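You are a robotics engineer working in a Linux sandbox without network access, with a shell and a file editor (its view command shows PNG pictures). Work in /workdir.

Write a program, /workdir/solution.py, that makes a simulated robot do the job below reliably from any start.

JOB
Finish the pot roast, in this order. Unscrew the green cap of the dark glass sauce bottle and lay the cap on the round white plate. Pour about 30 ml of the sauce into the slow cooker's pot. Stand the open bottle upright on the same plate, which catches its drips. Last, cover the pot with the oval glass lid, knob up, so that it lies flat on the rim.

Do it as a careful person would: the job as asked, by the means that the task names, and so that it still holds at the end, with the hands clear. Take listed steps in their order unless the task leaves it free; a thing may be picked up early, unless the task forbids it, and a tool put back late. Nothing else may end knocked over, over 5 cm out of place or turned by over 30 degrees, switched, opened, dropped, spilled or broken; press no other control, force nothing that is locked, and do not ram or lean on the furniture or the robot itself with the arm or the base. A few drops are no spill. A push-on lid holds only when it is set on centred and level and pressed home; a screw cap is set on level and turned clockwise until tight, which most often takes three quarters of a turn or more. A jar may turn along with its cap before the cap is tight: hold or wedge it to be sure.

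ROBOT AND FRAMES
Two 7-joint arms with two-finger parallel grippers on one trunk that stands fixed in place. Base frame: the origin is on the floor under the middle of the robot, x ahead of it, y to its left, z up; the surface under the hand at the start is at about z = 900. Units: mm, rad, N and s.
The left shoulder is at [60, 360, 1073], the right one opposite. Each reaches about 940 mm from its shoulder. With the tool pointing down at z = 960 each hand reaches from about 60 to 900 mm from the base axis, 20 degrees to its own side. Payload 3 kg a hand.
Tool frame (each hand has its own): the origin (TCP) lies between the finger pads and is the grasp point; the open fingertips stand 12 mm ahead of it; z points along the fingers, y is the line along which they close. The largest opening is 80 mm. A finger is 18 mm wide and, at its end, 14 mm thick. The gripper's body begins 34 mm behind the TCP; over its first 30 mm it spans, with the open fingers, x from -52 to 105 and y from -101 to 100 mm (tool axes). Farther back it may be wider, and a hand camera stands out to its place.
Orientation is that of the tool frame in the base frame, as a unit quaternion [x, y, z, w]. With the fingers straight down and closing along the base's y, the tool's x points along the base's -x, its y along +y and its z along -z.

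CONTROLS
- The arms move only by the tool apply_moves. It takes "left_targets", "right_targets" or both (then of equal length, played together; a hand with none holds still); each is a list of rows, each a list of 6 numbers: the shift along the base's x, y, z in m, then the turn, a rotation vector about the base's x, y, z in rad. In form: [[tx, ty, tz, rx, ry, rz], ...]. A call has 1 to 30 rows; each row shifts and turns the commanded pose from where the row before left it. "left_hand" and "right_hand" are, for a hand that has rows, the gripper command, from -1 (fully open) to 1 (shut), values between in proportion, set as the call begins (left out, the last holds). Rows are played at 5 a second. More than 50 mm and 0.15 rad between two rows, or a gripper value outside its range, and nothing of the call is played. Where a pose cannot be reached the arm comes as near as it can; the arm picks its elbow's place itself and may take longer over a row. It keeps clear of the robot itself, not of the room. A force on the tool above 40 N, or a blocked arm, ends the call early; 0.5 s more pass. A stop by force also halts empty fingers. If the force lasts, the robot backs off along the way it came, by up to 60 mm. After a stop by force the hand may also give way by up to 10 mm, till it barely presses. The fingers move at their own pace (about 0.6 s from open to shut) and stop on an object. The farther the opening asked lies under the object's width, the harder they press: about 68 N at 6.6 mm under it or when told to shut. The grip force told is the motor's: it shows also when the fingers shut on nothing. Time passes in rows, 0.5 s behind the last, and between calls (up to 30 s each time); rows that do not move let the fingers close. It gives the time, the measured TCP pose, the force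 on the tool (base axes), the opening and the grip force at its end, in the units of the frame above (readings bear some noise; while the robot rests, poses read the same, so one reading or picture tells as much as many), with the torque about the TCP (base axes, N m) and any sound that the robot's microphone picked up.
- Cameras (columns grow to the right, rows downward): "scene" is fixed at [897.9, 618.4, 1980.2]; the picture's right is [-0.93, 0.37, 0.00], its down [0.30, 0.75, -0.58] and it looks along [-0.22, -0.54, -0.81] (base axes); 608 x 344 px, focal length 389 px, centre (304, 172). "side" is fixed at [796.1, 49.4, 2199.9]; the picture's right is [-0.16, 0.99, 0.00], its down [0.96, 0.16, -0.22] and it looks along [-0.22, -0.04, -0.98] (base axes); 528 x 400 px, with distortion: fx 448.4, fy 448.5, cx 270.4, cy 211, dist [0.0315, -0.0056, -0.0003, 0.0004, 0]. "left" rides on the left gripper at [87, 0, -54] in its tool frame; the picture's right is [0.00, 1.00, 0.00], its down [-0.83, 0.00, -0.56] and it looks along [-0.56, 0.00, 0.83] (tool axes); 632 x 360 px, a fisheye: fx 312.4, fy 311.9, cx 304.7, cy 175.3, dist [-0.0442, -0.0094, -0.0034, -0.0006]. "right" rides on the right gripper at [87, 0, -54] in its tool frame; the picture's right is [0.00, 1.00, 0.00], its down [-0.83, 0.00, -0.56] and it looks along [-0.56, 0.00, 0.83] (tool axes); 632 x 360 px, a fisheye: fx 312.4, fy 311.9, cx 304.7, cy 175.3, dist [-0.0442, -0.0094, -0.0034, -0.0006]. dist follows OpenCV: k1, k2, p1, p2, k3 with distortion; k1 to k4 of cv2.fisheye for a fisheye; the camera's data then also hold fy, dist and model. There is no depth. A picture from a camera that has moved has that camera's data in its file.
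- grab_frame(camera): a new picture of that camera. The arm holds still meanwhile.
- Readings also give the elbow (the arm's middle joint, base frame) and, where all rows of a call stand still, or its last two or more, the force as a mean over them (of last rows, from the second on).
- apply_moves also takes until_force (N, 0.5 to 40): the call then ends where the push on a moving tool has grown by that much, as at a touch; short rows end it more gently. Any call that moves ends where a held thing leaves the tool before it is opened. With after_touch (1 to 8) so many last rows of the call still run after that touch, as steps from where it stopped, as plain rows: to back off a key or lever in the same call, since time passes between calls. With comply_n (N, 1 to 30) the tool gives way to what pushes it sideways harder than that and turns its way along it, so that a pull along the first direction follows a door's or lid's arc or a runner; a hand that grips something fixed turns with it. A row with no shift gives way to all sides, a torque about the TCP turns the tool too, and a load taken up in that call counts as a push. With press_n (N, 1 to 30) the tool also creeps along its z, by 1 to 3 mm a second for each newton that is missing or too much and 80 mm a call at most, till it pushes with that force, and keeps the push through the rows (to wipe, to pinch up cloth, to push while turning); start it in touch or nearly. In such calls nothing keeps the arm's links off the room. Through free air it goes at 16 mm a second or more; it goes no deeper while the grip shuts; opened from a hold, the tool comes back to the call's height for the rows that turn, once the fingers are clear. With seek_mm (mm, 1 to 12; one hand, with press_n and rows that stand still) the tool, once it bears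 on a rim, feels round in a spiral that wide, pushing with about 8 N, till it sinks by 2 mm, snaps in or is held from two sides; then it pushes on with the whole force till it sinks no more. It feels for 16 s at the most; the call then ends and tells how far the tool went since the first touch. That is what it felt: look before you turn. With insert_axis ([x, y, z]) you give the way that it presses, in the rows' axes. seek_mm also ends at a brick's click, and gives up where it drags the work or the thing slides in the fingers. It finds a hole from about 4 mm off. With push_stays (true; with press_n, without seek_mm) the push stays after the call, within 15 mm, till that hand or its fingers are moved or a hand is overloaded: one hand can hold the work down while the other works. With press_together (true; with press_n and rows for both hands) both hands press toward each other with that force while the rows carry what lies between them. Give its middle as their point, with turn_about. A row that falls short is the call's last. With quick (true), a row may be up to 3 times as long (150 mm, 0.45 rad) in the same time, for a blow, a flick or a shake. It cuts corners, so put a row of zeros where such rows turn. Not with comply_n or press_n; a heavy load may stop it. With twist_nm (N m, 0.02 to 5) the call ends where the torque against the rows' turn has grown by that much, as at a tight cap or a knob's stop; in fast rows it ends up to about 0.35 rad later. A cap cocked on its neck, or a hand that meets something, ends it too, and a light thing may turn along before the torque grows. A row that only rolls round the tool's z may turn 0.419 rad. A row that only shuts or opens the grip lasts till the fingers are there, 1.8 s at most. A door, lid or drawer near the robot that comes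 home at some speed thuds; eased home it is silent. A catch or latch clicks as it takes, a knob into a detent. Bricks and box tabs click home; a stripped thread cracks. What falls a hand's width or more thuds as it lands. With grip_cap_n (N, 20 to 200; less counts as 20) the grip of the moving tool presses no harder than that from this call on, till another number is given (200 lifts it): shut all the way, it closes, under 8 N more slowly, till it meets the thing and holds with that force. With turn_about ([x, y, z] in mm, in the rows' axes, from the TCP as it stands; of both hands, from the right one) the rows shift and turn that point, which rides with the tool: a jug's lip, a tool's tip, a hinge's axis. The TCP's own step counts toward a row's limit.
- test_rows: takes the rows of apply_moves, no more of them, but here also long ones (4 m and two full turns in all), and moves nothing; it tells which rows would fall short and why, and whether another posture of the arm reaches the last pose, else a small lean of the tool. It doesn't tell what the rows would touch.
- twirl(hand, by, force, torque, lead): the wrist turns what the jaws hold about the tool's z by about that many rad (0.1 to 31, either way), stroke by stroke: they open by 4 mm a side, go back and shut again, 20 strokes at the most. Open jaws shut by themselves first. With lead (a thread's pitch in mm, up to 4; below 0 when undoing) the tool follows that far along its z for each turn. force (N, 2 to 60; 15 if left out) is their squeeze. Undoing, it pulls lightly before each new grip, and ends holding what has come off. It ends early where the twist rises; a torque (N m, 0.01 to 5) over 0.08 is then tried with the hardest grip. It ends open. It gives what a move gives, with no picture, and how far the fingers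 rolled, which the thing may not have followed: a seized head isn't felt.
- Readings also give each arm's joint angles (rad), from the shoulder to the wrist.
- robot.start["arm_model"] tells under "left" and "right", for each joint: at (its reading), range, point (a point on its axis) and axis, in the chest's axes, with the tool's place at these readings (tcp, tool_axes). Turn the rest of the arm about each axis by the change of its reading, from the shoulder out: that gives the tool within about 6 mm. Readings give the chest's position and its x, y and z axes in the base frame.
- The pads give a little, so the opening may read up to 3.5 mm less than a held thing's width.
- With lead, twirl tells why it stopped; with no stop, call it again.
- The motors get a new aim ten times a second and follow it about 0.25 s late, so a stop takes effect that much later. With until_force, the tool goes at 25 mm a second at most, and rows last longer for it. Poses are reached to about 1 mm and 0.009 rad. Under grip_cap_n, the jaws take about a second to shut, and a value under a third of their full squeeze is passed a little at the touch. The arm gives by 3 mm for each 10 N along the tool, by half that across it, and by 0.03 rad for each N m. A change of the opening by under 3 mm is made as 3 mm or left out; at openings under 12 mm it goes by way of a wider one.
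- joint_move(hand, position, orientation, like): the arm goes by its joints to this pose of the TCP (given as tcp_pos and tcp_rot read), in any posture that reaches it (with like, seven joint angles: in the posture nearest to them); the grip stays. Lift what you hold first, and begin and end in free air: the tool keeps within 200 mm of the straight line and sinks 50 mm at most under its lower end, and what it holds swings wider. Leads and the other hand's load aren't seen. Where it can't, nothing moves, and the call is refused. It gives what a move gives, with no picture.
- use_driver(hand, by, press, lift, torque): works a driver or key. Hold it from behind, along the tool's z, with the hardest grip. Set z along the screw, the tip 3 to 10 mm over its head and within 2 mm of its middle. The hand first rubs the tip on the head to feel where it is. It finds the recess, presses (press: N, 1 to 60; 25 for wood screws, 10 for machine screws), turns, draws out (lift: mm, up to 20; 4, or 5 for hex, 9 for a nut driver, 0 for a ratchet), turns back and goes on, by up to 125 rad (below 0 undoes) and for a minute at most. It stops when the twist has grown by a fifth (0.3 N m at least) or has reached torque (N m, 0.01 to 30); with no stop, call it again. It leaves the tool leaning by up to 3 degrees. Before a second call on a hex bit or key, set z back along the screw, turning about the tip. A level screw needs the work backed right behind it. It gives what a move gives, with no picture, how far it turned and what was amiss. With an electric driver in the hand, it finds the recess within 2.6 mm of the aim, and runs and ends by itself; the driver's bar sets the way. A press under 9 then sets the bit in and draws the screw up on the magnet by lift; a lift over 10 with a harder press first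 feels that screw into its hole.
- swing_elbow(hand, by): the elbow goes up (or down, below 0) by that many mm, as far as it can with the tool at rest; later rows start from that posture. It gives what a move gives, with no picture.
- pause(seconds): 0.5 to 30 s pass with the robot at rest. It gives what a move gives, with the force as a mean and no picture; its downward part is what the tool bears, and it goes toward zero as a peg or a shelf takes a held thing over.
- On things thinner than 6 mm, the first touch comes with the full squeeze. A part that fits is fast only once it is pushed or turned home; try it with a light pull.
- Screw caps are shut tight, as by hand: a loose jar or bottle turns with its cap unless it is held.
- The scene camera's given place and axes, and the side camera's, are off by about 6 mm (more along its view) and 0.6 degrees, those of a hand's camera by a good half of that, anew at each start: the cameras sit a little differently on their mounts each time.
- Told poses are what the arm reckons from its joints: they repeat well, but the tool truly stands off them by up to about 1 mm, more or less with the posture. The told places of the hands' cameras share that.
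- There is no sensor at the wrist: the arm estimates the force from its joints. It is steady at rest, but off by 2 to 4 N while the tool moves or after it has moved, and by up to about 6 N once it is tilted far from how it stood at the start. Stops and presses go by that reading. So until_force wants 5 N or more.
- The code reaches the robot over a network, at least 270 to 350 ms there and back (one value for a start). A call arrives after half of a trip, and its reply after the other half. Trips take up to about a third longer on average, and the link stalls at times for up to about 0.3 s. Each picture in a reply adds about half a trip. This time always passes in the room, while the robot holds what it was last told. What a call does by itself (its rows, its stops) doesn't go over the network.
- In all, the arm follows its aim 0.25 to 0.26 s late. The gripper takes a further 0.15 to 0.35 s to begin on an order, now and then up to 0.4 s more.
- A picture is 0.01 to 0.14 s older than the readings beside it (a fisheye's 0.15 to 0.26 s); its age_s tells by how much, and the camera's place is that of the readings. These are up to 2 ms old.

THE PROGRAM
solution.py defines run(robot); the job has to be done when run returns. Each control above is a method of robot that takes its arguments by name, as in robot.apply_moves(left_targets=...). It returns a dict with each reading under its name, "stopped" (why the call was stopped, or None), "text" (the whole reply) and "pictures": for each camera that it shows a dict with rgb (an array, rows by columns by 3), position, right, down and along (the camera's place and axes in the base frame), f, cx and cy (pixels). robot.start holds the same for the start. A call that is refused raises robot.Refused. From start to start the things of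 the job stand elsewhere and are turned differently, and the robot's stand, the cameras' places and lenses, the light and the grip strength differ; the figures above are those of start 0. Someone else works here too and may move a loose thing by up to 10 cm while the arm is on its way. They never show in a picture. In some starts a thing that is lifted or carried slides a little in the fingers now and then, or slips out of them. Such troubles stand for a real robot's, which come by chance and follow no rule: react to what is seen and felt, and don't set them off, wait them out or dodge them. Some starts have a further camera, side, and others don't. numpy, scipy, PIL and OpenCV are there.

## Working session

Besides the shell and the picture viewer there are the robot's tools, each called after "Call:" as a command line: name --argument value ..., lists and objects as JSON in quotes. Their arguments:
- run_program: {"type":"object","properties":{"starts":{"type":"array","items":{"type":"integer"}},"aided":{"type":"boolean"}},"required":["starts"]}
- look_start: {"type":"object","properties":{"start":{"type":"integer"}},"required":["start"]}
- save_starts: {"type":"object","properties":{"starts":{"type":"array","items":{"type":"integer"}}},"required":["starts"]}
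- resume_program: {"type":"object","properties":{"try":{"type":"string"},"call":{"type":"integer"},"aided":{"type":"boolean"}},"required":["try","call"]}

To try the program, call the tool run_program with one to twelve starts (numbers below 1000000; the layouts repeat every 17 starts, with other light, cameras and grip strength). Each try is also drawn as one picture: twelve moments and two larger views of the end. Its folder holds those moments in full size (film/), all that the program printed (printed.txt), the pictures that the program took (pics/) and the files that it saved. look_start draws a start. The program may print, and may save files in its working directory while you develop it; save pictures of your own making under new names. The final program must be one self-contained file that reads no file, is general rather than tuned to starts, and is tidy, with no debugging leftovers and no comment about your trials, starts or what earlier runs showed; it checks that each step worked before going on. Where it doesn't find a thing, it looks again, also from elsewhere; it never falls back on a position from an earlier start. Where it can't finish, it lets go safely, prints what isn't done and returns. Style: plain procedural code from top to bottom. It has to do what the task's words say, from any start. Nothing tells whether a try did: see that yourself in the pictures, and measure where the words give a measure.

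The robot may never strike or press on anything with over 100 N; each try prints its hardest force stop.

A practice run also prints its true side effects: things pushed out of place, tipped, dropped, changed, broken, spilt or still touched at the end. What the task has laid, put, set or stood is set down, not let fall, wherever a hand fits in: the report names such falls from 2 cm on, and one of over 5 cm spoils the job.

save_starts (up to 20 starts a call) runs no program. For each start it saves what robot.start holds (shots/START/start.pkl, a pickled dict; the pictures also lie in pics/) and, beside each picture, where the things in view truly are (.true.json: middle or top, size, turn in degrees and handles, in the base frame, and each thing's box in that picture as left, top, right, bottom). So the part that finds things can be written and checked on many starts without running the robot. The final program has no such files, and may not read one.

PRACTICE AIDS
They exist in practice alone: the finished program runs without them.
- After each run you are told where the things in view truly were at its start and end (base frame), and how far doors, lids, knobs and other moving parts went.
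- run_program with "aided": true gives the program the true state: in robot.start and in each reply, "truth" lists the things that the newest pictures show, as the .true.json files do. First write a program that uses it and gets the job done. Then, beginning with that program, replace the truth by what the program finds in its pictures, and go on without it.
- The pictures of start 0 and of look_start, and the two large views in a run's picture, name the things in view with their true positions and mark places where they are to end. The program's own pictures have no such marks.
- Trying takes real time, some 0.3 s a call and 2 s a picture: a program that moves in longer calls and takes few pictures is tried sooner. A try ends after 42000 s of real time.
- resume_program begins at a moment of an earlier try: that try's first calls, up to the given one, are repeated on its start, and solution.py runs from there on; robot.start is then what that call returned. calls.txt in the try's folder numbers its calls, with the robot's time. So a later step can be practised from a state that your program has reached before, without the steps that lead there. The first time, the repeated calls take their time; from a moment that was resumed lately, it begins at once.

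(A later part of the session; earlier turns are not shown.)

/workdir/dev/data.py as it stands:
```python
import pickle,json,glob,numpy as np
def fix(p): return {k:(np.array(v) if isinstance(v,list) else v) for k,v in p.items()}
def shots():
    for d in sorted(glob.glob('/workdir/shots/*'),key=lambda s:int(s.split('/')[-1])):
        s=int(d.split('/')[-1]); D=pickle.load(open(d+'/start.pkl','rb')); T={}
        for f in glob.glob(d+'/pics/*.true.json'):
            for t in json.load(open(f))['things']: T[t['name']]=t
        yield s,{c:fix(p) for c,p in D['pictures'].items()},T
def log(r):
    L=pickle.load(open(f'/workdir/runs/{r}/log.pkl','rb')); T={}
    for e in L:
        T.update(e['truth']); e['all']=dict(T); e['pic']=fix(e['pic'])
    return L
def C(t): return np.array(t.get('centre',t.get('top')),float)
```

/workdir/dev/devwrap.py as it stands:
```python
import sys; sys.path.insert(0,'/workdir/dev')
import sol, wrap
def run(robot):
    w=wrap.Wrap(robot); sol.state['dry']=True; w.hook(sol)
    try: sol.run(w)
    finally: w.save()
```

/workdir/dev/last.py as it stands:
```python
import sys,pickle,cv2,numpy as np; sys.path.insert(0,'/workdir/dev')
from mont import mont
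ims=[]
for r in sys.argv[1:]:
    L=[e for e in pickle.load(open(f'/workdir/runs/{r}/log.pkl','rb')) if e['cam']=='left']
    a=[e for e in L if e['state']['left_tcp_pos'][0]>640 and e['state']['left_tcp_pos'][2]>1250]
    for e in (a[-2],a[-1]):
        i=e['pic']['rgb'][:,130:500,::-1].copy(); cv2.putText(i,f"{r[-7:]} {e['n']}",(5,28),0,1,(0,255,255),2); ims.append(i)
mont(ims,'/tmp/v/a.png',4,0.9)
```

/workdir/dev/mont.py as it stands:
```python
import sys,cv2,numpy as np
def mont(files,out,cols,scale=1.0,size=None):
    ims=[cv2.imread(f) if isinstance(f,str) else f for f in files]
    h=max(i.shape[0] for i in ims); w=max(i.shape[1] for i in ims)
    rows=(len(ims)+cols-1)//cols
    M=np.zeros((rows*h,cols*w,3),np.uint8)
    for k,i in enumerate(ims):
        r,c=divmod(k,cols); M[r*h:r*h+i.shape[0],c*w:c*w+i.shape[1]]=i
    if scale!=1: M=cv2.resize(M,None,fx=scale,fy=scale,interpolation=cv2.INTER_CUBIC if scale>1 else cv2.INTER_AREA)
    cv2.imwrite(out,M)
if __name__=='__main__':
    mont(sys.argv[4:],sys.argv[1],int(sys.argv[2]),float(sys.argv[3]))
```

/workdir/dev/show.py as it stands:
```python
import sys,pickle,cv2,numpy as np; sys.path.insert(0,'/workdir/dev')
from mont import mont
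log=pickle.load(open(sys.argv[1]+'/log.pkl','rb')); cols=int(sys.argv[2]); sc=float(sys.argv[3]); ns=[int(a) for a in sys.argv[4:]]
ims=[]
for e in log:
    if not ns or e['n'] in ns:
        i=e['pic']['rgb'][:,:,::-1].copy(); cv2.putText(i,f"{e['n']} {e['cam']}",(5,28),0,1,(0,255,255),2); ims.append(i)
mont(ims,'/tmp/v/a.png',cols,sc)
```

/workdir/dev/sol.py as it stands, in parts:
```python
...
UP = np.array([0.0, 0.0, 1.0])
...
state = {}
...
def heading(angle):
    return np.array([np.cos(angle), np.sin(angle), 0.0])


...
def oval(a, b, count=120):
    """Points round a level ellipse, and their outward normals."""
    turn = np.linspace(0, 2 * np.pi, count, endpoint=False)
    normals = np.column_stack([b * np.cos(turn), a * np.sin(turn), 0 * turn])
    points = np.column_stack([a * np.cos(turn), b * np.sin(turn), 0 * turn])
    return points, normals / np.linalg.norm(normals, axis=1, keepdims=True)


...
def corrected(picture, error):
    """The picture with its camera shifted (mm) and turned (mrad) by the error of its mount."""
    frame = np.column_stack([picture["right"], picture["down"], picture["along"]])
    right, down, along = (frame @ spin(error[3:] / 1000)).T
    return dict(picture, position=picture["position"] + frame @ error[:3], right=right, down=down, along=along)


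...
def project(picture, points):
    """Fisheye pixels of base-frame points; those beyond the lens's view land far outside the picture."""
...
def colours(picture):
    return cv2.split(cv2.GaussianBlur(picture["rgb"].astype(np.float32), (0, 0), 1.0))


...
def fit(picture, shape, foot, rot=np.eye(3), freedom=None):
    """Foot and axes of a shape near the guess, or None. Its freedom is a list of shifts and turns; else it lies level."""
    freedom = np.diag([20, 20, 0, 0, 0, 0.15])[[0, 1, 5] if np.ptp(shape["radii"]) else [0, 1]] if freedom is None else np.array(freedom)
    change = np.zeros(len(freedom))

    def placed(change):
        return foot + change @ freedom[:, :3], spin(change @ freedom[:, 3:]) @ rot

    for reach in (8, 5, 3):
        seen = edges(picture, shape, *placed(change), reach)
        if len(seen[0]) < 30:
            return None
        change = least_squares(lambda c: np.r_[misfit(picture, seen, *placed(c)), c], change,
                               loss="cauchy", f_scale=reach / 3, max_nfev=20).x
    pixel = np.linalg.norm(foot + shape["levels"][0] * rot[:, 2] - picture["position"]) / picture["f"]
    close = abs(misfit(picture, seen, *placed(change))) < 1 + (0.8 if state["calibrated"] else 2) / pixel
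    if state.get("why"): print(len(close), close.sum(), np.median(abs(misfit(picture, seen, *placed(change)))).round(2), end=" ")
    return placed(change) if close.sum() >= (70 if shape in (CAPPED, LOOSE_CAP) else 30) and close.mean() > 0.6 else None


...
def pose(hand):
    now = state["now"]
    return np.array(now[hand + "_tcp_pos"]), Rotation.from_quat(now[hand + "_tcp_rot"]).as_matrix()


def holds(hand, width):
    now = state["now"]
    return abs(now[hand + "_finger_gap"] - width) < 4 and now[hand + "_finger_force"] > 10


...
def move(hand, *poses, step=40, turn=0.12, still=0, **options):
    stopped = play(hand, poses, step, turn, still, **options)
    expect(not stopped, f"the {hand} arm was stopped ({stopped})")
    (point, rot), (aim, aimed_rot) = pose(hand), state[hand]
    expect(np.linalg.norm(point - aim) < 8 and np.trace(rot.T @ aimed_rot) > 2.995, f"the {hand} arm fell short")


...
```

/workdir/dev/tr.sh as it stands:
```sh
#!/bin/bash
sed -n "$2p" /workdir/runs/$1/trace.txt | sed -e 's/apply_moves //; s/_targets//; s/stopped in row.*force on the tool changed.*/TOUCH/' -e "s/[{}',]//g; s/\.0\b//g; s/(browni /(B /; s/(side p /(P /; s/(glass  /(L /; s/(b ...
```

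View /tmp/v/a.png

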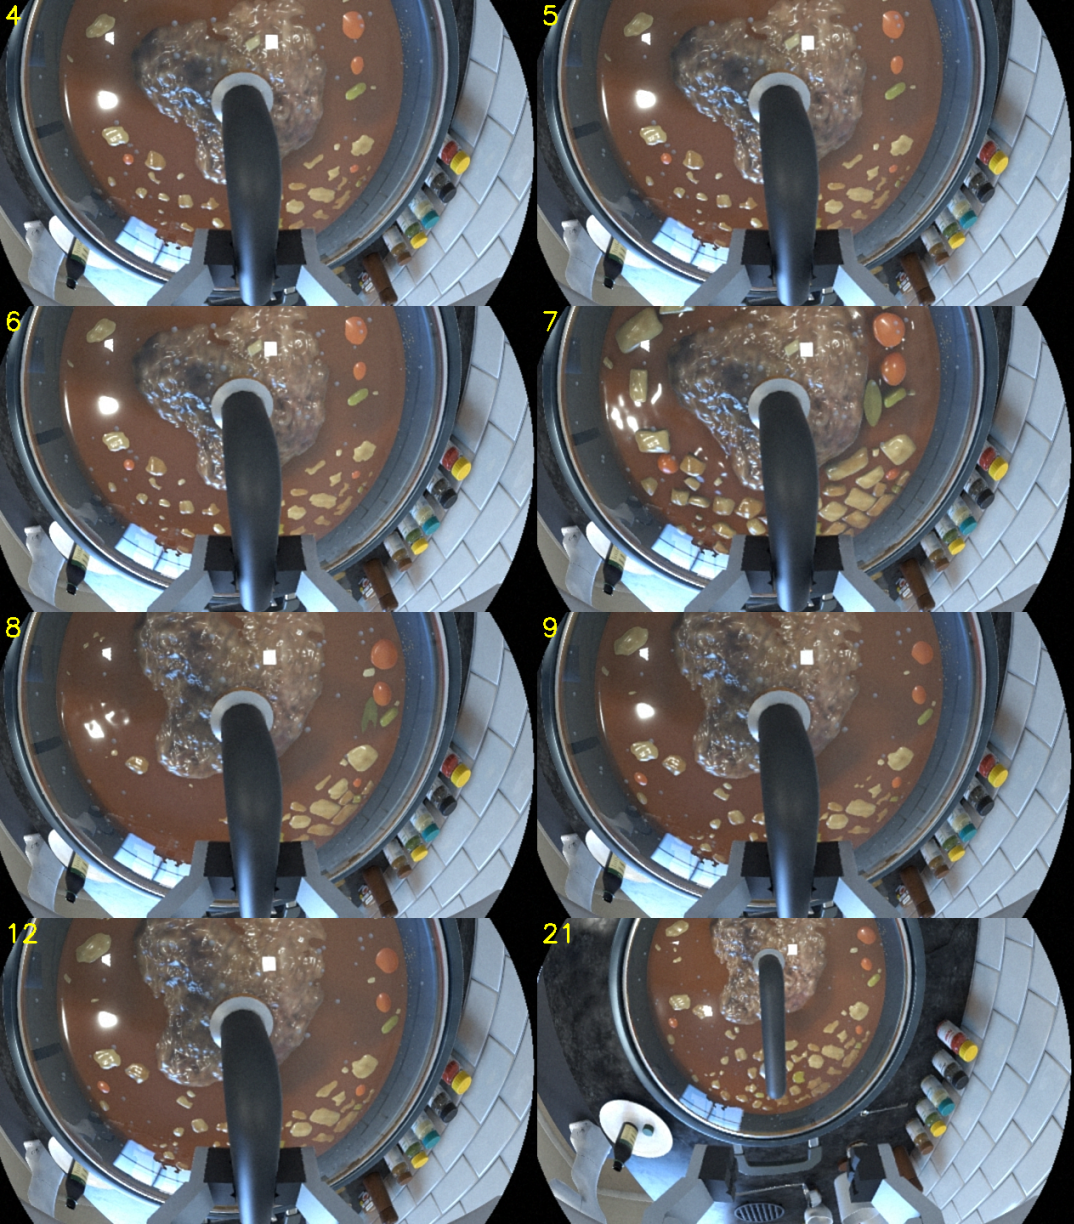

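```bash
cd /workdir
python3 - <<'E'
import sys; sys.path.insert(0,'dev')
from data import *
print([(s,C(T['pot rim'])[:2].astype(int).tolist()) for s,_,T in shots()])
E
python3 dev/last.py 012_start1 013_start10 013_start11 013_start9 2>&1 | tail -1
cat > solution.py <<'E'
import numpy as np, cv2
def run(robot):
    def look(tag):
        r=robot.grab_frame(camera='left'); T=r['truth']
        g=cv2.cvtColor(r['pictures']['left']['rgb'],cv2.COLOR_RGB2BGR); cv2.imwrite(f'x_{tag}.png',g)
        return [(t['name'][:5],t.get('centre',t.get('top')),t['yaw'],t['tilt']) for t in T if t['name'] in('glass lid','beef roast')]
    r=robot.apply_moves(left_targets=[[0,0,-.001,0,0,0]]*5+[[0]*6]*3); print(r['left_tcp_pos'],r['left_ft_force'],look(0))
    r=robot.apply_moves(left_targets=[[0]*6]*3,left_hand=-.1); print(r['left_ft_force'],r['stopped'],look(1))
    robot.pause(seconds=5); print(look(2))
E
```

```text
[(0, [800, 200]), (1, [800, 150]), (2, [700, 150]), (3, [750, 200]), (4, [750, 200]), (5, [750, 150]), (6, [750, 100]), (7, [750, 150]), (8, [700, 200]), (9, [750, 100]), (10, [700, 200]), (11, [750, 100]), (12, [750, 150]), (13, [700, 100]), (14, [750, 150]), (15, [750, 100]), (16, [750, 200])]
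IndexError: list index out of range
```

Call:
resume_program --try "015_start4" --call 168 --aided true

```text
start 4: the program ran to its end; ended at 312 s after 6 calls; force stops 0; side effects: none; picture: runs/017_start4/film.png
truly, at the start (base frame, mm): browning sauce bottle middle [348.0, 218.0, 963.0], turned 70.0 degrees; side plate middle [415.0, -133.0, 910.0], turned 1.0 degrees; slow cooker pot middle [750.0, 200.0, 1036.0], turned -90.0 degrees; glass lid middle [742.0, -246.0, 938.0], turned -2.0 degrees; pot rim top [750.0, 200.0, 1092.0], turned -90.0 degrees; bottle cap middle [348.0, 218.0, 1021.0], turned 70.0 degrees
truly, at the end (base frame, mm): browning sauce bottle middle [398.0, -133.0, 969.0], turned 76.0 degrees; side plate middle [415.0, -133.0, 910.0], turned 1.0 degrees; slow cooker pot middle [750.0, 200.0, 1036.0], turned -90.0 degrees; glass lid middle [751.0, 202.0, 1131.0], turned 90.0 degrees; pot rim top [750.0, 200.0, 1092.0], turned -90.0 degrees; garlic bit middle [762.0, 257.0, 1073.0], turned -153.0 degrees; onion piece middle [694.0, 182.0, 1066.0], turned -128.0 degrees; onion piece middle [804.0, 169.0, 1064.0], turned -153.0 degrees; onion piece middle [727.0, 136.0, 1066.0], turned -120.0 degrees; onion piece middle [689.0, 166.0, 1066.0], turned -57.0 degrees; onion piece middle [795.0, 148.0, 1065.0], turned -5.0 degrees; onion piece middle [708.0, 140.0, 1065.0], turned -114.0 degrees; onion piece middle [691.0, 147.0, 1065.0], turned -33.0 degrees; carrot slice middle [675.0, 184.0, 1063.0], turned -119.0 degrees; onion piece middle [669.0, 204.0, 1066.0], turned -6.0 degrees; celery slice middle [829.0, 225.0, 1066.0], turned -145.0 degrees
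[749.5, 201.2, 1163.8] [0.1, 0.1, -8.6] [('glass', [751.0, 202.0, 1133.0], 90.0, 1)]
[0.1, 0.0, -0.6] None [('glass', [751.0, 202.0, 1131.0], 90.0, 0)]
[('glass', [751.0, 202.0, 1131.0], 90.0, 0)]
```

```bash
cd /workdir && cat > solution.py <<'E'
import numpy as np, cv2
def run(robot):
    def look(tag):
        r=robot.grab_frame(camera='left'); T=r['truth']
        g=cv2.cvtColor(r['pictures']['left']['rgb'],cv2.COLOR_RGB2BGR); cv2.imwrite(f'x_{tag}.png',g)
        return [(t.get('centre',t.get('top')),t['yaw'],t['tilt']) for t in T if t['name'] in('glass lid',)]
    def mv(x,y,z,n=4,**k):
        r=robot.apply_moves(left_targets=[[x/1000/n,y/1000/n,z/1000/n,0,0,0]]*n+[[0]*6]*2,**k); return r
    n=0
    for dx,dy,h in [(0,0,7),(3,0,5),(-4,0,5),(0,4,5),(0,-5,5)]:
        if n: mv(dx,dy,0); mv(0,0,h-10)
        a=look(f'{n}a'); r=mv(0,0,0,1,left_hand=-.1); robot.pause(seconds=2); print(a,r['stopped'],look(f'{n}b'))
        mv(-dx,-dy,-h); r=mv(0,0,0,1,left_hand=1); print('  grip',r['left_ft_force'],r['stopped']); mv(0,0,10); n+=1
    look('9')
E
```

```text
(no output)
```

Call:
resume_program --try "015_start4" --call 168 --aided true

```text
start 4: the program ran to its end; ended at 378 s after 44 calls; force stops 0; side effects: pot bay leaf was pushed out of place; onion bit was pushed out of place; carrot bit was pushed out of place; glass lid is still touched; picture: runs/018_start4/film.png
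truly, at the start (base frame, mm): browning sauce bottle middle [348.0, 218.0, 963.0], turned 70.0 degrees; side plate middle [415.0, -133.0, 910.0], turned 1.0 degrees; slow cooker pot middle [750.0, 200.0, 1036.0], turned -90.0 degrees; glass lid middle [742.0, -246.0, 938.0], turned -2.0 degrees; pot rim top [750.0, 200.0, 1092.0], turned -90.0 degrees; bottle cap middle [348.0, 218.0, 1021.0], turned 70.0 degrees
truly, at the end (base frame, mm): browning sauce bottle middle [398.0, -133.0, 969.0], turned 76.0 degrees; side plate middle [415.0, -133.0, 910.0], turned 1.0 degrees; slow cooker pot middle [751.0, 199.0, 1036.0], turned -90.0 degrees; glass lid middle [749.0, 199.0, 1144.0], turned 90.0 degrees; pot rim top [751.0, 199.0, 1092.0], turned -90.0 degrees; onion piece middle [692.0, 204.0, 1067.0], turned -113.0 degrees; onion piece middle [718.0, 144.0, 1066.0], turned -93.0 degrees; onion piece middle [735.0, 134.0, 1066.0], turned -126.0 degrees; onion piece middle [702.0, 144.0, 1067.0], turned -27.0 degrees; onion piece middle [814.0, 159.0, 1064.0], turned -133.0 degrees; onion piece middle [799.0, 140.0, 1066.0], turned -25.0 degrees; onion piece middle [667.0, 204.0, 1066.0], turned -9.0 degrees; garlic bit middle [807.0, 267.0, 1068.0], turned -164.0 degrees; carrot slice middle [667.0, 180.0, 1063.0], turned -167.0 degrees; onion piece middle [685.0, 139.0, 1065.0], turned 17.0 degrees; onion piece middle [674.0, 248.0, 1065.0], turned -152.0 degrees
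[([751.0, 201.0, 1138.0], 90.0, 1)] None [([751.0, 202.0, 1131.0], 90.0, 0)]
  grip [-7.8, -0.6, -4.5] None
[([753.0, 199.0, 1140.0], 90.0, 1)] None [([753.0, 199.0, 1135.0], 90.0, 2)]
  grip [0.5, -0.3, -2.5] None
[([746.0, 200.0, 1139.0], 90.0, 0)] None [([747.0, 200.0, 1136.0], 90.0, 2)]
  grip [0.3, 0.4, -1.1] None
[([749.0, 203.0, 1141.0], 90.0, 2)] None [([748.0, 202.0, 1135.0], 90.0, 2)]
  grip [0.0, 0.5, -2.1] None
[([749.0, 197.0, 1140.0], 90.0, 2)] None [([749.0, 198.0, 1135.0], 90.0, 2)]
  grip [-1.9, 0.1, -1.0] None
```

```bash
cd /workdir && python3 - <<'E'
import sys,cv2; sys.path.insert(0,'dev')
from mont import mont
ims=[]
for t in '0a 0b 1a 1b 2a 2b 3a 3b 4b'.split():
    i=cv2.imread(f'runs/018_start4/x_{t}.png'); cv2.putText(i,str(t),(5,28),0,1,(0,255,255),2); ims.append(i)
mont(ims,'/tmp/v/a.png',3,0.66)
E
```

```text
(no output)
```

View /tmp/v/a.png

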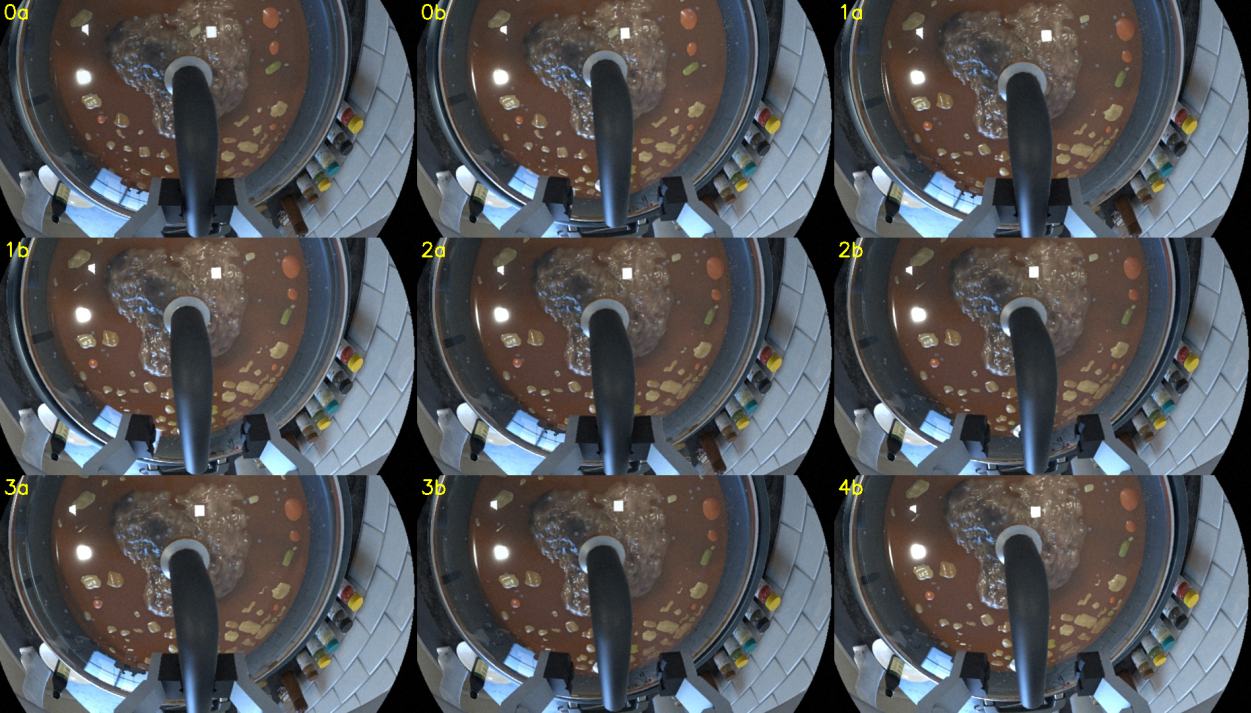

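```bash
cd /workdir
cat > solution.py <<'E'
import numpy as np, cv2
def run(robot):
    last=[None]
    def look(tag):
        r=robot.grab_frame(camera='left'); T=r['truth']
        g=cv2.cvtColor(r['pictures']['left']['rgb'],cv2.COLOR_RGB2BGR); cv2.imwrite(f'x_{tag}.png',g)
        now={tuple(t['centre']) for t in T if 'piece' in t['name'] or 'slice' in t['name'] or 'bit' in t['name']}
        same=len(now&last[0]) if last[0] else 0; last[0]=now
        return f'{same}/{len(now)}',[(t.get('centre',t.get('top')),t['tilt']) for t in T if t['name'] in('glass lid',)]
    def mv(x,y,z,n=4,**k):
        r=robot.apply_moves(left_targets=[[x/1000/n,y/1000/n,z/1000/n,0,0,0]]*n+[[0]*6]*2,**k); return r
    look('s')
    for n in range(6):
        r=mv(0,0,-16,20,until_force=6 if n<4 else 15); print(r['left_tcp_pos'],r['left_ft_force'],(r['stopped'] or '')[30:70],look(f'{n}a'))
        robot.pause(seconds=4); print('    ',look(f'{n}b'),end=' ')
        mv(0,0,6); robot.pause(seconds=3); print(look(f'{n}c'))
E
```

```text
(no output)
```

Call:
resume_program --try "015_start4" --call 168 --aided true

```text
start 4: the program ran to its end; ended at 396 s after 43 calls; force stops 0; side effects: onion bit was pushed out of place; onion bit was pushed out of place; onion bit was pushed out of place; onion bit was pushed out of place; carrot bit was pushed out of place; onion bit was pushed out of place; picture: runs/019_start4/film.png
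truly, at the start (base frame, mm): browning sauce bottle middle [348.0, 218.0, 963.0], turned 70.0 degrees; side plate middle [415.0, -133.0, 910.0], turned 1.0 degrees; slow cooker pot middle [750.0, 200.0, 1036.0], turned -90.0 degrees; glass lid middle [742.0, -246.0, 938.0], turned -2.0 degrees; pot rim top [750.0, 200.0, 1092.0], turned -90.0 degrees; bottle cap middle [348.0, 218.0, 1021.0], turned 70.0 degrees
truly, at the end (base frame, mm): browning sauce bottle middle [398.0, -133.0, 969.0], turned 76.0 degrees; side plate middle [415.0, -133.0, 910.0], turned 1.0 degrees; slow cooker pot middle [751.0, 199.0, 1036.0], turned -90.0 degrees; glass lid middle [749.0, 200.0, 1137.0], turned 90.0 degrees; pot rim top [751.0, 199.0, 1092.0], turned -90.0 degrees; onion piece middle [802.0, 167.0, 1065.0], turned 39.0 degrees; onion piece middle [686.0, 182.0, 1067.0], turned -143.0 degrees; garlic bit middle [770.0, 272.0, 1071.0], turned -146.0 degrees; onion piece middle [791.0, 148.0, 1066.0], turned -101.0 degrees; onion piece middle [688.0, 168.0, 1066.0], turned -63.0 degrees; onion piece middle [695.0, 155.0, 1065.0], turned -32.0 degrees; onion piece middle [736.0, 126.0, 1066.0], turned -115.0 degrees; onion piece middle [786.0, 130.0, 1065.0], turned 57.0 degrees; bay leaf middle [827.0, 234.0, 1068.0], turned -95.0 degrees; onion piece middle [704.0, 133.0, 1066.0], turned -157.0 degrees; carrot slice middle [666.0, 199.0, 1063.0], turned -167.0 degrees
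[749.2, 201.1, 1161.4] [-0.8, 0.3, -5.4]  the force on the tool changed by as muc ('11/11', [([750.0, 202.0, 1131.0], 0)])
     ('11/11', [([750.0, 202.0, 1131.0], 0)]) ('11/11', [([750.0, 201.0, 1136.0], 0)])
[749.6, 201.0, 1161.2] [-1.3, 0.9, -6.5]  the force on the tool changed by as muc ('11/11', [([751.0, 201.0, 1131.0], 0)])
     ('11/11', [([751.0, 201.0, 1131.0], 0)]) ('11/11', [([750.0, 201.0, 1136.0], 0)])
[749.5, 200.5, 1161.2] [0.1, -0.9, -5.6]  the force on the tool changed by as muc ('11/11', [([751.0, 201.0, 1131.0], 0)])
     ('11/11', [([751.0, 201.0, 1131.0], 0)]) ('11/11', [([750.0, 201.0, 1137.0], 0)])
[749.4, 200.9, 1160.3] [-0.1, 0.3, -7.2]  the force on the tool changed by as muc ('0/11', [([750.0, 200.0, 1131.0], 0)])
     ('2/11', [([750.0, 200.0, 1131.0], 0)]) ('11/11', [([750.0, 200.0, 1137.0], 0)])
[750.2, 201.3, 1160.3] [-0.4, 0.7, -6.2]  the force on the tool changed by as muc ('0/9', [([750.0, 200.0, 1131.0], 0)])
     ('0/11', [([750.0, 200.0, 1131.0], 0)]) ('9/11', [([750.0, 200.0, 1136.0], 0)])
[748.8, 200.7, 1158.9] [-1.0, 0.7, -6.1]  the force on the tool changed by as muc ('0/9', [([749.0, 199.0, 1135.0], 2)])
     ('0/10', [([750.0, 199.0, 1134.0], 2)]) ('1/10', [([749.0, 200.0, 1137.0], 2)])
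```

```bash
cd /workdir
cp dev/devwrap.py solution.py; dev/tr.sh 015_start6 '22,60' 210 | sed 's/ q\[.*\]//'; python3 dev/show.py runs/015_start6 2 0.8 32 35 38 41 42 43
```

```text
21 41.5 left: 2 l [498.9 330.1 1369.1] F[-0.9 -0.9 1] gap 79.9/0.1  
22 pic left [(B [440 158 963] -112 0) (P [414 -164 910] -129 0) (L [742 -346 938] -2 0) (C [440 158 1021] -112 0)]
23 45.5 right: 13 r [500 -430.3 1370] F[-0.7 0.2 -0.6] gap 79.9/0  
24 pic right [(B [440 158 963] -112 0) (P [414 -164 910] -129 0) (L [742 -346 938] -2 0) (C [440 158 1021] -112 0)]
25 47.4 right: 3 r [430.4 -504.1 1339.7] F[0.9 1.5 0.4] gap 79.9/0  
26 48.6 left: 2 left_hand: -1 l [498.9 330.1 1369.2] F[-0.2 -0.1 0.8] gap 79.9/0.1  
27 53.2 joint_move hand: left l [429.8 179.9 1259.9] F[0.7 -0.3 2.3] gap 79.9/0.1  
28 55.8 left: 9 l [441.1 268.7 1095] F[1 0.3 2.1] gap 79.9/0.1  
29 pic left [(B [440 158 963] -112 0) (P [414 -164 910] -129 0) (L [742 -346 938] -2 0) (C [440 158 1021] -112 0)]
30 57.9 left: 4 l [439.5 233.4 982.5] F[1 -0.7 3.1] gap 79.9/0  
31 pic left [(B [440 158 963] -112 0) (P [414 -164 910] -129 0) (L [742 -346 938] -2 0) (C [440 158 1021] -112 0)]
32 60.3 left: 5 l [439.7 157.7 967.2] F[0.4 0 1.7] gap 79.9/0  
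33 pic left [(B [440 158 963] -112 0) (P [414 -164 910] -129 0) (L [742 -346 938] -2 0) (C [440 158 1021] -112 0)]
34 61.8 left: 1 l [438.7 158.4 967.1] F[1 -0.5 2] gap 79.9/0  
35 64.1 left: 2 left_hand: 1 grip_cap_n: 200 l [438.9 158.4 967.2] F[1.1 -0.5 1.8] gap 45.5/66.6  
36 pic left [(B [439 158 963] -112 0) (P [414 -164 910] -129 0) (L [742 -346 938] -2 0) (C [439 158 1022] -112 0)]
# neck [43.4  0.8 -0.3]
37 66.1 left: 3 l [438.5 157.5 995.5] F[1.4 -1 1.7] gap 46.4/0  
38 68.4 left: 7 l [430.1 29.8 995.6] F[1.7 0.3 3.2] gap 38.3/68.3  
39 pic left [(B [430 40 964] -106 25) (P [414 -164 910] -129 0) (L [742 -346 938] -2 0) (C [429 16 1017] -106 25)]
# TROUBLE unscrew the neck of the bottle is not in view
40 pic left [(B [430 41 964] -106 25) (P [414 -164 910] -129 0) (L [742 -346 938] -2 0) (C [429 16 1017] -106 25)]
41 pic right [(B [430 41 964] -106 25) (P [414 -164 910] -129 0) (L [742 -346 938] -2 0) (C [429 16 1017] -106 25)]
42 pic scene [(B [430 41 964] -106 25) (P [414 -164 910] -129 0) (L [742 -346 938] -2 0) (C [429 16 1017] -106 25)]
43 72.1 right: 2 right_hand: -0.10000000000000009 r [430.2 -504.5 1340.1] F[-0.3 1.1 0] gap 43.9/0.1  
44 73.2 right: 1 r [430.2 -504.5 1340.1] F[-0.3 1.1 0] gap 43.9/0.1  
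45 pic right [(B [430 41 964] -106 25) (P [414 -164 910] -129 0) (L [742 -346 938] -2 0) (C [429 16 1017] -106 25)]
46 pic scene [(B [430 41 964] -106 25) (P [414 -164 910] -129 0) (L [742 -346 938] -2 0) (C [429 16 1017] -106 25)]
# Not done: unscrew
```

```bash
cd /workdir
cat > dev/inhand.py <<'E'
import sys; sys.path.insert(0,'/workdir/dev')
from data import *; from scipy.spatial.transform import Rotation as R
for r in sys.argv[1:]:
    out=[]
    for e in log(r):
        h=e['cam']
        if h=='scene': continue
        s=e['state']; g=s[h+'_finger_gap']
        if s[h+'_finger_force']<10: continue
        name='glass lid' if 10<g<18 else 'browning sauce bottle' if g>35 else None
        if name not in e['truth']: continue
        t=e['truth'][name]; rot=R.from_quat(s[h+'_tcp_rot']).as_matrix(); d=C(t)-s[h+'_tcp_pos']
        if name[0]=='b': out.append(f"{e['n']}b{np.round(d@rot).astype(int).tolist()}{t['tilt']-np.degrees(np.arccos(min(1,rot[2,0]))):.0f}")
        else: out.append(f"{e['n']}{h[0]}{np.round(d).astype(int).tolist()}{t['tilt']}")
    print(r,' '.join(out).replace(', ',','))
E
python3 dev/inhand.py 013_start9 013_start10 013_start11 014_start16 015_start3 015_start4 015_start5 015_start7 015_start8; for s in 3 4 5 7 8; do grep 'lid in hand' runs/015_start$s/trace.txt | sed 's/# lid in hand//; s/array//g; s/[() ]//g' | tr '\n' ' '; echo; done
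```

```text
013_start9 
013_start10 14b[-5,0,0]0 16b[-5,0,0]-0 20b[-5,0,0]0 45b[-5,0,1]0 58b[-5,0,1]-0 60b[-5,0,0]-0 62b[-5,-1,0]-0 64b[-5,0,0]-0 66b[-6,0,1]-0 83r[1,-1,-29]0 86r[0,1,-32]1 105l[0,0,-28]0 107l[-1,0,-32]2 109l[0,0,-31]0
013_start11 14b[-4,0,-1]0 16b[-4,-1,0]1 20b[-4,0,0]1 45b[-4,0,0]-0 58b[-4,0,0]0 60b[-4,0,0]0 62b[-4,0,0]0 64b[-4,0,0]0 66b[-4,0,0]0 83r[0,0,-30]0 86r[0,0,-30]0 105l[0,0,-29]0 107l[1,0,-28]0 109l[0,1,-24]1
014_start16 53b[-4,0,-1]0 56b[-5,0,-2]0 90b[-4,0,-1]0 106b[-5,0,-1]0 108b[-3,-1,-1]0 114b[-4,0,-1]-0 138r[0,-2,-28]0 140r[0,0,-28]0 142r[1,0,-31]0 161l[1,0,-29]0 163l[0,0,-31]1 165l[0,0,-31]1 167l[0,0,-31]0
015_start3 36b[-4,0,-6]0 39b[-4,0,-6]0 67b[-4,0,-6]1 83b[-3,0,-7]0 85b[-4,0,-6]0 91b[-4,0,-6]0 115r[2,-1,-28]0 117r[2,-1,-28]0 119r[0,2,-28]0 138l[0,0,-30]0 140l[0,0,-29]0 142l[1,0,-30]0 144l[0,0,-29]0
015_start4 57b[-4,-1,-1]-0 60b[-4,-1,-1]-0 94b[-4,0,0]0 110b[-4,0,1]0 112b[-4,-1,0]-0 118b[-4,-1,0]-0 142r[1,-1,-29]0 144r[1,-1,-30]0 146r[0,5,-31]1 165l[2,0,-30]0 167l[1,0,-31]1 169l[2,1,-31]1 171l[1,0,-30]0
015_start5 59b[-4,-1,-1]1 62b[-4,-1,-1]1 90b[-4,-1,-1]1 106b[-5,-1,-1]1 108b[-5,-1,-1]1 114b[-5,-2,-1]1 138r[2,1,-28]0 140r[1,1,-28]0 142r[-1,2,-27]0 161l[1,-1,-29]0 163l[1,0,-30]0 165l[1,0,-29]0 167l[1,0,-29]0
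015_start7 36b[-4,0,-1]0 39b[-4,1,-1]-0 67b[-4,0,-1]0 83b[-4,-1,0]0 85b[-4,0,0]-0 91b[-4,0,-1]-0 115r[1,1,-28]0 117r[1,0,-27]0 119r[-1,1,-28]0 138l[0,-1,-30]0 140l[0,-2,-29]0 142l[0,-2,-29]0 144l[0,-2,-29]0
015_start8 36b[-4,0,0]0 39b[-4,0,-1]0 67b[-4,0,0]0 83b[-4,0,-1]0 85b[-5,-1,0]0 91b[-4,0,0]0 115r[0,0,-28]0 117r[0,0,-28]0 119r[0,0,-28]0 138l[0,0,-30]0 140l[0,1,-30]0 142l[1,0,-30]0 144l[0,0,-29]0
[-2.3,0.,-1.1],[-0.,0.3,-0.] [-1.2,-0.1,2.2],[0.1,-0.1,0.] [-0.2,0.3,-0.8],[-0.2,-0.1,-0.] [-0.3,-0.3,1.2],[0.1,-0.3,-0.] [1.2,0.,1.2],[-0.2,-0.5,-0.1] [2.4,-0.,1.3],[-0.1,-0.6,-0.1] [-18.6,-2.,-1.5],[1.9,8.2,1.2] 
[-3.6,0.4,-0.8],[-0.3,0.8,0.] [-2.2,-0.4,2.3],[0.4,0.7,-0.] [-6.,0.8,2.4],[-0.7,0.6,0.] [1.3,0.,0.2],[-0.,-0.2,-0.] [0.3,0.6,2.2],[-0.8,1.3,0.2] [1.3,0.3,0.8],[-0.3,1.1,0.2] [-19.8,-1.5,-0.1],[1.3,9.2,1.3] 
[-1.8,-0.,-1.4],[0.,0.6,0.] [2.1,-0.4,1.6],[0.3,-0.8,0.] [1.,0.1,-1.7],[-0.1,-0.,0.] [2.5,0.3,0.5],[-0.4,-0.5,-0.1] None [4.4,0.4,0.2],[-0.4,-0.8,-0.2] [-17.8,-2.1,-1.9],[2.1,8.5,1.6] 
[-0.9,-0.9,-0.1],[0.8,0.,-0.] [1.,-0.9,1.3],[0.7,-0.2,0.] [-0.5,-0.4,0.1],[0.3,-0.2,-0.] [-0.1,-0.2,1.1],[0.,-0.1,-0.] [-0.3,0.3,0.6],[-0.3,-0.2,-0.] None [-0.7,0.3,1.],[-0.4,0.1,0.] 
[-3.8,-0.1,-1.8],[0.1,0.8,-0.] [-5.,-0.5,0.8],[0.4,0.7,-0.] [1.6,-0.,-1.],[0.,-0.3,0.] [-1.4,-0.2,2.7],[0.2,0.5,-0.] [1.,-0.2,3.7],[0.1,0.7,-0.] [0.6,-0.1,3.3],[0.1,0.7,0.] [1.,-0.3,2.5],[0.3,-0.3,-0.] 
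```

```bash
cd /workdir && dev/tr.sh 015_start3 '28,42' 210 | sed 's/ q\[.*\]//; s/ (P .*//'; grep -h 'neck' runs/015_start3/trace.txt | tr '\n' ' '; echo; for s in 4 5 7 8; do grep -h 'neck \[' runs/015_start$s/trace.txt | tr '\n' ' '; echo; done; grep -h 'cap at\|bottle at\|plate again' runs/015_start*/trace.txt | tr '\n' ' '; python3 dev/show.py runs/015_start3 2 0.8 31 33 36 67 115 138
```

```text
27 54.3 joint_move hand: left l [429.7 180.3 1260.6] F[-0.4 2.1 0.5] gap 80/0.1  
28 57.6 left: 12 l [442.6 355.7 1094.8] F[-0.9 1.6 -0.1] gap 80/0.1  
29 pic left [(B [457 241 963] -90 0)
30 60 left: 5 l [450.8 314.9 981.8] F[-0.4 2 0.5] gap 80/0  
31 pic left [(B [457 241 963] -90 0)
32 62.6 left: 5 l [457.6 239.5 967.2] F[-1 0.9 0.1] gap 80/0.1  
33 pic left [(B [457 241 963] -90 0)
34 64.5 left: 2 l [456.4 234.6 967.1] F[-1.3 0.9 -0.6] gap 80/0.1  
35 66.7 left: 2 left_hand: 1 grip_cap_n: 200 l [456.7 234.8 967.3] F[-1 1 -0.5] gap 46/68  
36 pic left [(B [456 241 963] -90 0)
# neck [44.8  0.7 -6.7]
37 68.7 left: 3 l [456.5 234.9 995] F[-1.2 0.6 -2.7] gap 46/68.3  
38 71.6 left: 10 l [429.8 29.6 995.1] F[0.3 1 -2.7] gap 46/67.7  
39 pic left [(B [430 36 991] -95 0)
# neck [44.3  0.5 -7.1]
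# neck [44.8  0.7 -6.7] # neck [44.3  0.5 -7.1] # neck [46.6  0.9 -8. ] # neck [46.7  0.5 -9.1] # neck [45.2  0.6 -8.4] # neck [45.4  0.8 -7.8] 
# neck [43.8  0.5 -1.2] # neck [44.5  0.2 -1.5] # neck [44.3  0.5 -1. ] # neck [45.7  0.4 -2. ] # neck [45.7  0.7 -2.6] # neck [45.2  0.4 -0.9] 
# neck [44.7  1.4 -1.5] # neck [44.1  1.5 -1.2] # neck [45.9  1.2 -1.6] # neck [45.5  0.9 -2.6] # neck [44.7  1.3 -2.2] # neck [44.8  1.2 -1.4] 
# neck [43.8  0.6 -0.9] # neck [44.6  1.1 -1.4] # neck [45.2  0.7 -1.4] # neck [45.3  0.6 -3.1] # neck [44.3  0.9 -2.9] # neck [45.5  0.4 -2.4] 
# neck [43.2 -0.9 -0.1] # neck [42.9 -1.5 -0.3] # neck [43.8 -1.1 -0.6] # neck [44.  -1.2 -1.5] # neck [42.8 -1.5 -0.8] # neck [42.9 -1.   0.1] 
# plate again [ 441.2 -206.2  900. ] # cap at [ 476.7 -204.8  906. ] # bottle at [ 419.7 -203.5  906. ] # plate again [ 416.4 -132.8  900. ] # cap at [ 453.6 -133.2  906. ] # bottle at [ 397.1 -134.1  906. ] # plate again [ 417.2 -252.3  900. ] # cap at [ 453.4 -254.2  906. ] # bottle at [ 395.5 -253.5  906. ] # plate again [ 457.5 -102.   900. ] # cap at None # bottle at [ 442.9 -103.9  906. ] # plate again [ 360.4 -191.8  900. ] # cap at [ 396.4 -191.7  906. ] # bottle at [ 340.9 -191.5  906. ] 
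```

View /tmp/v/a.png

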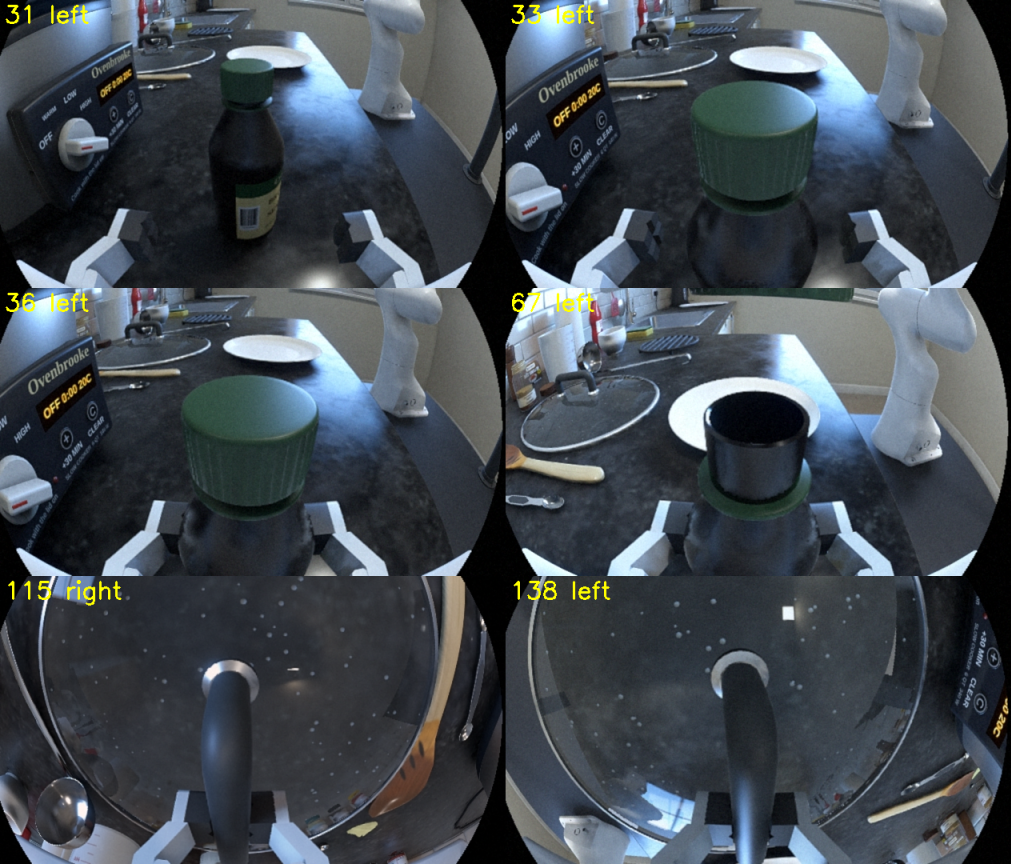

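```bash
cd /workdir && ls runs/011_start0 runs/011_start0/pics | tr '\n' ' '; cat runs/011_start0/printed.txt | cut -c1-150 | head -30; cat runs/011_start0/pics/$(ls runs/011_start0/pics | grep json | grep -v true | head -1) | head -c 600
```

```text
runs/011_start0: calls.txt film film.png pics printed.txt solution.py  runs/011_start0/pics: 077_left.json 077_left.png 079_left.json 079_left.png 081_left.json 081_left.png 083_left.json 083_left.png 086_left.json 086_left.png 088_left.json 088_left.png 090_left.json 090_left.png 092_left.json 092_left.png 095_left.json 095_left.png 097_left.json 097_left.png 098_left.json 098_left.png 099_left.json 099_left.png 100_left.json 100_left.png 102_left.json 102_left.png 105_left.json 105_left.png 107_left.json 107_left.png 109_left.json 109_left.png 112_left.json 112_left.png 114_left.json 114_left.png 116_left.json 116_left.png 118_left.json 118_left.png 122_left.json 122_left.png 77.5 77.15 104.6 0
78.0 77.57 106.2 0
78.5 78.45 107.7 0
79.0 78.78 109.3 0
79.5 79.32 111.0 0
80.0 79.82 112.7 0
80.5 80.15 114.4 0
81.0 80.82 115.9 4
81.5 81.32 117.5 12
82.0 81.85 119.1 77
hold 45
hold 85
hold 113
123.4 86.684648877857
hold 774
125.2 86.684648877857
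hold 150
127.2 86.684648877857
hold 23
129.0 86.684648877857
hold 15
130.9 86.684648877857
hold 15
132.7 86.684648877857
hold 18
134.6 86.684648877857
hold 37
136.6 86.684648877857
hold 52
138.5 86.684648877857
{"position": [742.2, 146.9, 1212.6], "right": [-0.9847, 0.1743, -0.0048], "down": [0.1605, 0.9172, 0.3646], "along": [0.068, 0.3582, -0.9311], "f": 312.4, "cx": 304.7, "cy": 175.3, "fy": 311.9, "dist": [-0.0442, -0.0094, -0.0034, -0.0006], "model": "fisheye", "age_s": 0.219}
```

```bash
cd /workdir && cat > /tmp/t4.py <<'E'
import sys; sys.path.insert(0,'/workdir/dev')
from sol import *; import sol; from data import *
np.set_printoptions(precision=1,suppress=True,linewidth=170)
state['calibrated']=True
def steel(p): return np.log(np.min(colours(p),0)+15)/1.2
R=float(sys.argv[1]); H=float(sys.argv[2])
BOSS={"radii":(R,R),"levels":(0,0),"look":steel}
ims=[]
for r in sys.argv[3:]:
    out=[]
    for e in log(r):
        h=e['cam']
        if h=='scene' or 'glass lid' not in e['truth']: continue
        s=e['state']; t=e['truth']['glass lid']; p=np.array(s[h+'_tcp_pos']); rot=Rotation.from_quat(s[h+'_tcp_rot']).as_matrix()
        if np.linalg.norm(C(t)-p)>90: continue
        pic=corrected(e['pic'],e['mount']); a=np.radians(t['yaw']); u=heading(a)*np.sign(heading(a)@rot[:,0])
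        true=C(t)+46*u+(H-38.5)*UP
        f=fit(pic,BOSS,true,np.eye(3),10*np.eye(3,6))
        out.append(f"{e['n']}{h[0]}"+(str(np.array([(f[0]-true)@u,(f[0]-true)@np.cross(UP,u),(f[0]-true)[2]])) if f else 'None'))
        if f and len(ims)<24:
            i=pic['rgb'][:,:,::-1].copy(); q=project(pic,f[0]+oval(R,R,24)[0]); c=q.mean(0).astype(int)
            i=cv2.resize(i[c[1]-50:c[1]+50,c[0]-50:c[0]+50],None,fx=2,fy=2)
            for x in q: cv2.circle(i,tuple(((x-c+50)*2+.5).astype(int)),1,(0,0,255),-1)
            ims.append(i)
    print(r[-6:],' '.join(out).replace('  ',' ').replace('[ ','['))
from mont import mont; mont(ims,'/tmp/v/a.png',8,0.8)
E
OMP_NUM_THREADS=1 timeout 300 python3 /tmp/t4.py 11 36 015_start3 015_start4 015_start5 015_start7 015_start8
```

```text
start3 110r[0.2 0.4 1.5] 112r[-0.6 0.3 0. ] 115r[-0.4 -0.5 -0.6] 117r[5.7 -0.6 16.4] 119r[-0.4 -0.2 -1. ] 133l[1.5 0.1 1. ] 135l[1.5 -0.5 -0.2] 138l[1. -0.1 -0.9] 140l[1.5 -0.9 -0.6] 142l[1.5 -0.4 -1. ] 144l[1.6 -0.9 -0.9]
start4 137r[-0.3 -0.2 1.8] 139r[-0.8 0.2 -0.1] 142r[-0.9 -0.4 -0.7] 144r[-0.2 -0.5 0.9] 146r[-1.2 0.7 0.1] 160l[1.4 1.4 1.1] 162l[1.4 1.3 -0.6] 165l[1.2 1. -0.1] 167l[1.5 0.4 -0.2] 169l[1.1 0.8 0.1] 171l[1.1 -0.3 -0.8]
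start5 133r[0.2 2. 1.3] 135r[-0.3 2.1 -0.1] 138r[-0.3 1.8 -0.3] 140r[1. 0.6 3.1] 142r[0.3 1.4 -0.6] 156l[1.5 0.1 1. ] 158l[1.4 -0.5 -0.3] 161l[1.7 -0.5 -0.5] 163l[0.8 -1.3 0.6] 165l[0.4 -1.  0.1] 167l[0.4 -1.2 -0.7]
start7 110r[0.9 0.1 0.2] 112r[0.8 -0.2 -1.8] 115r[0.6 0.5 -2. ] 117r[0.9 -0.8 -1.3] 119r[1.1 -1.1 -1.2] 133l[1.5 -0.5 0.1] 135l[1.4 -1. -1.1] 138l[1.1 -1.2 -1.1] 140l[2.1 -1.1 -0.7] 142l[2.3 -0.3 -0.7] 144l[2.1 -1. -0.9]
start8 110r[-0.5 0.5 1.4] 112r[-0.7 0.6 -0. ] 115r[-0.9 0.4 -0.2] 117r[0.9 -0.7 7.2] 119r[-0.5 0.2 -0.3] 133l[0.6 1.6 -0.6] 135l[0.2 1.9 -1.4] 138l[0.1 2. -1.6] 140l[-0.4 1.7 -1.7] 142l[-0.6 2.1 -1.9] 144l[6.  2.4 14.8]
```

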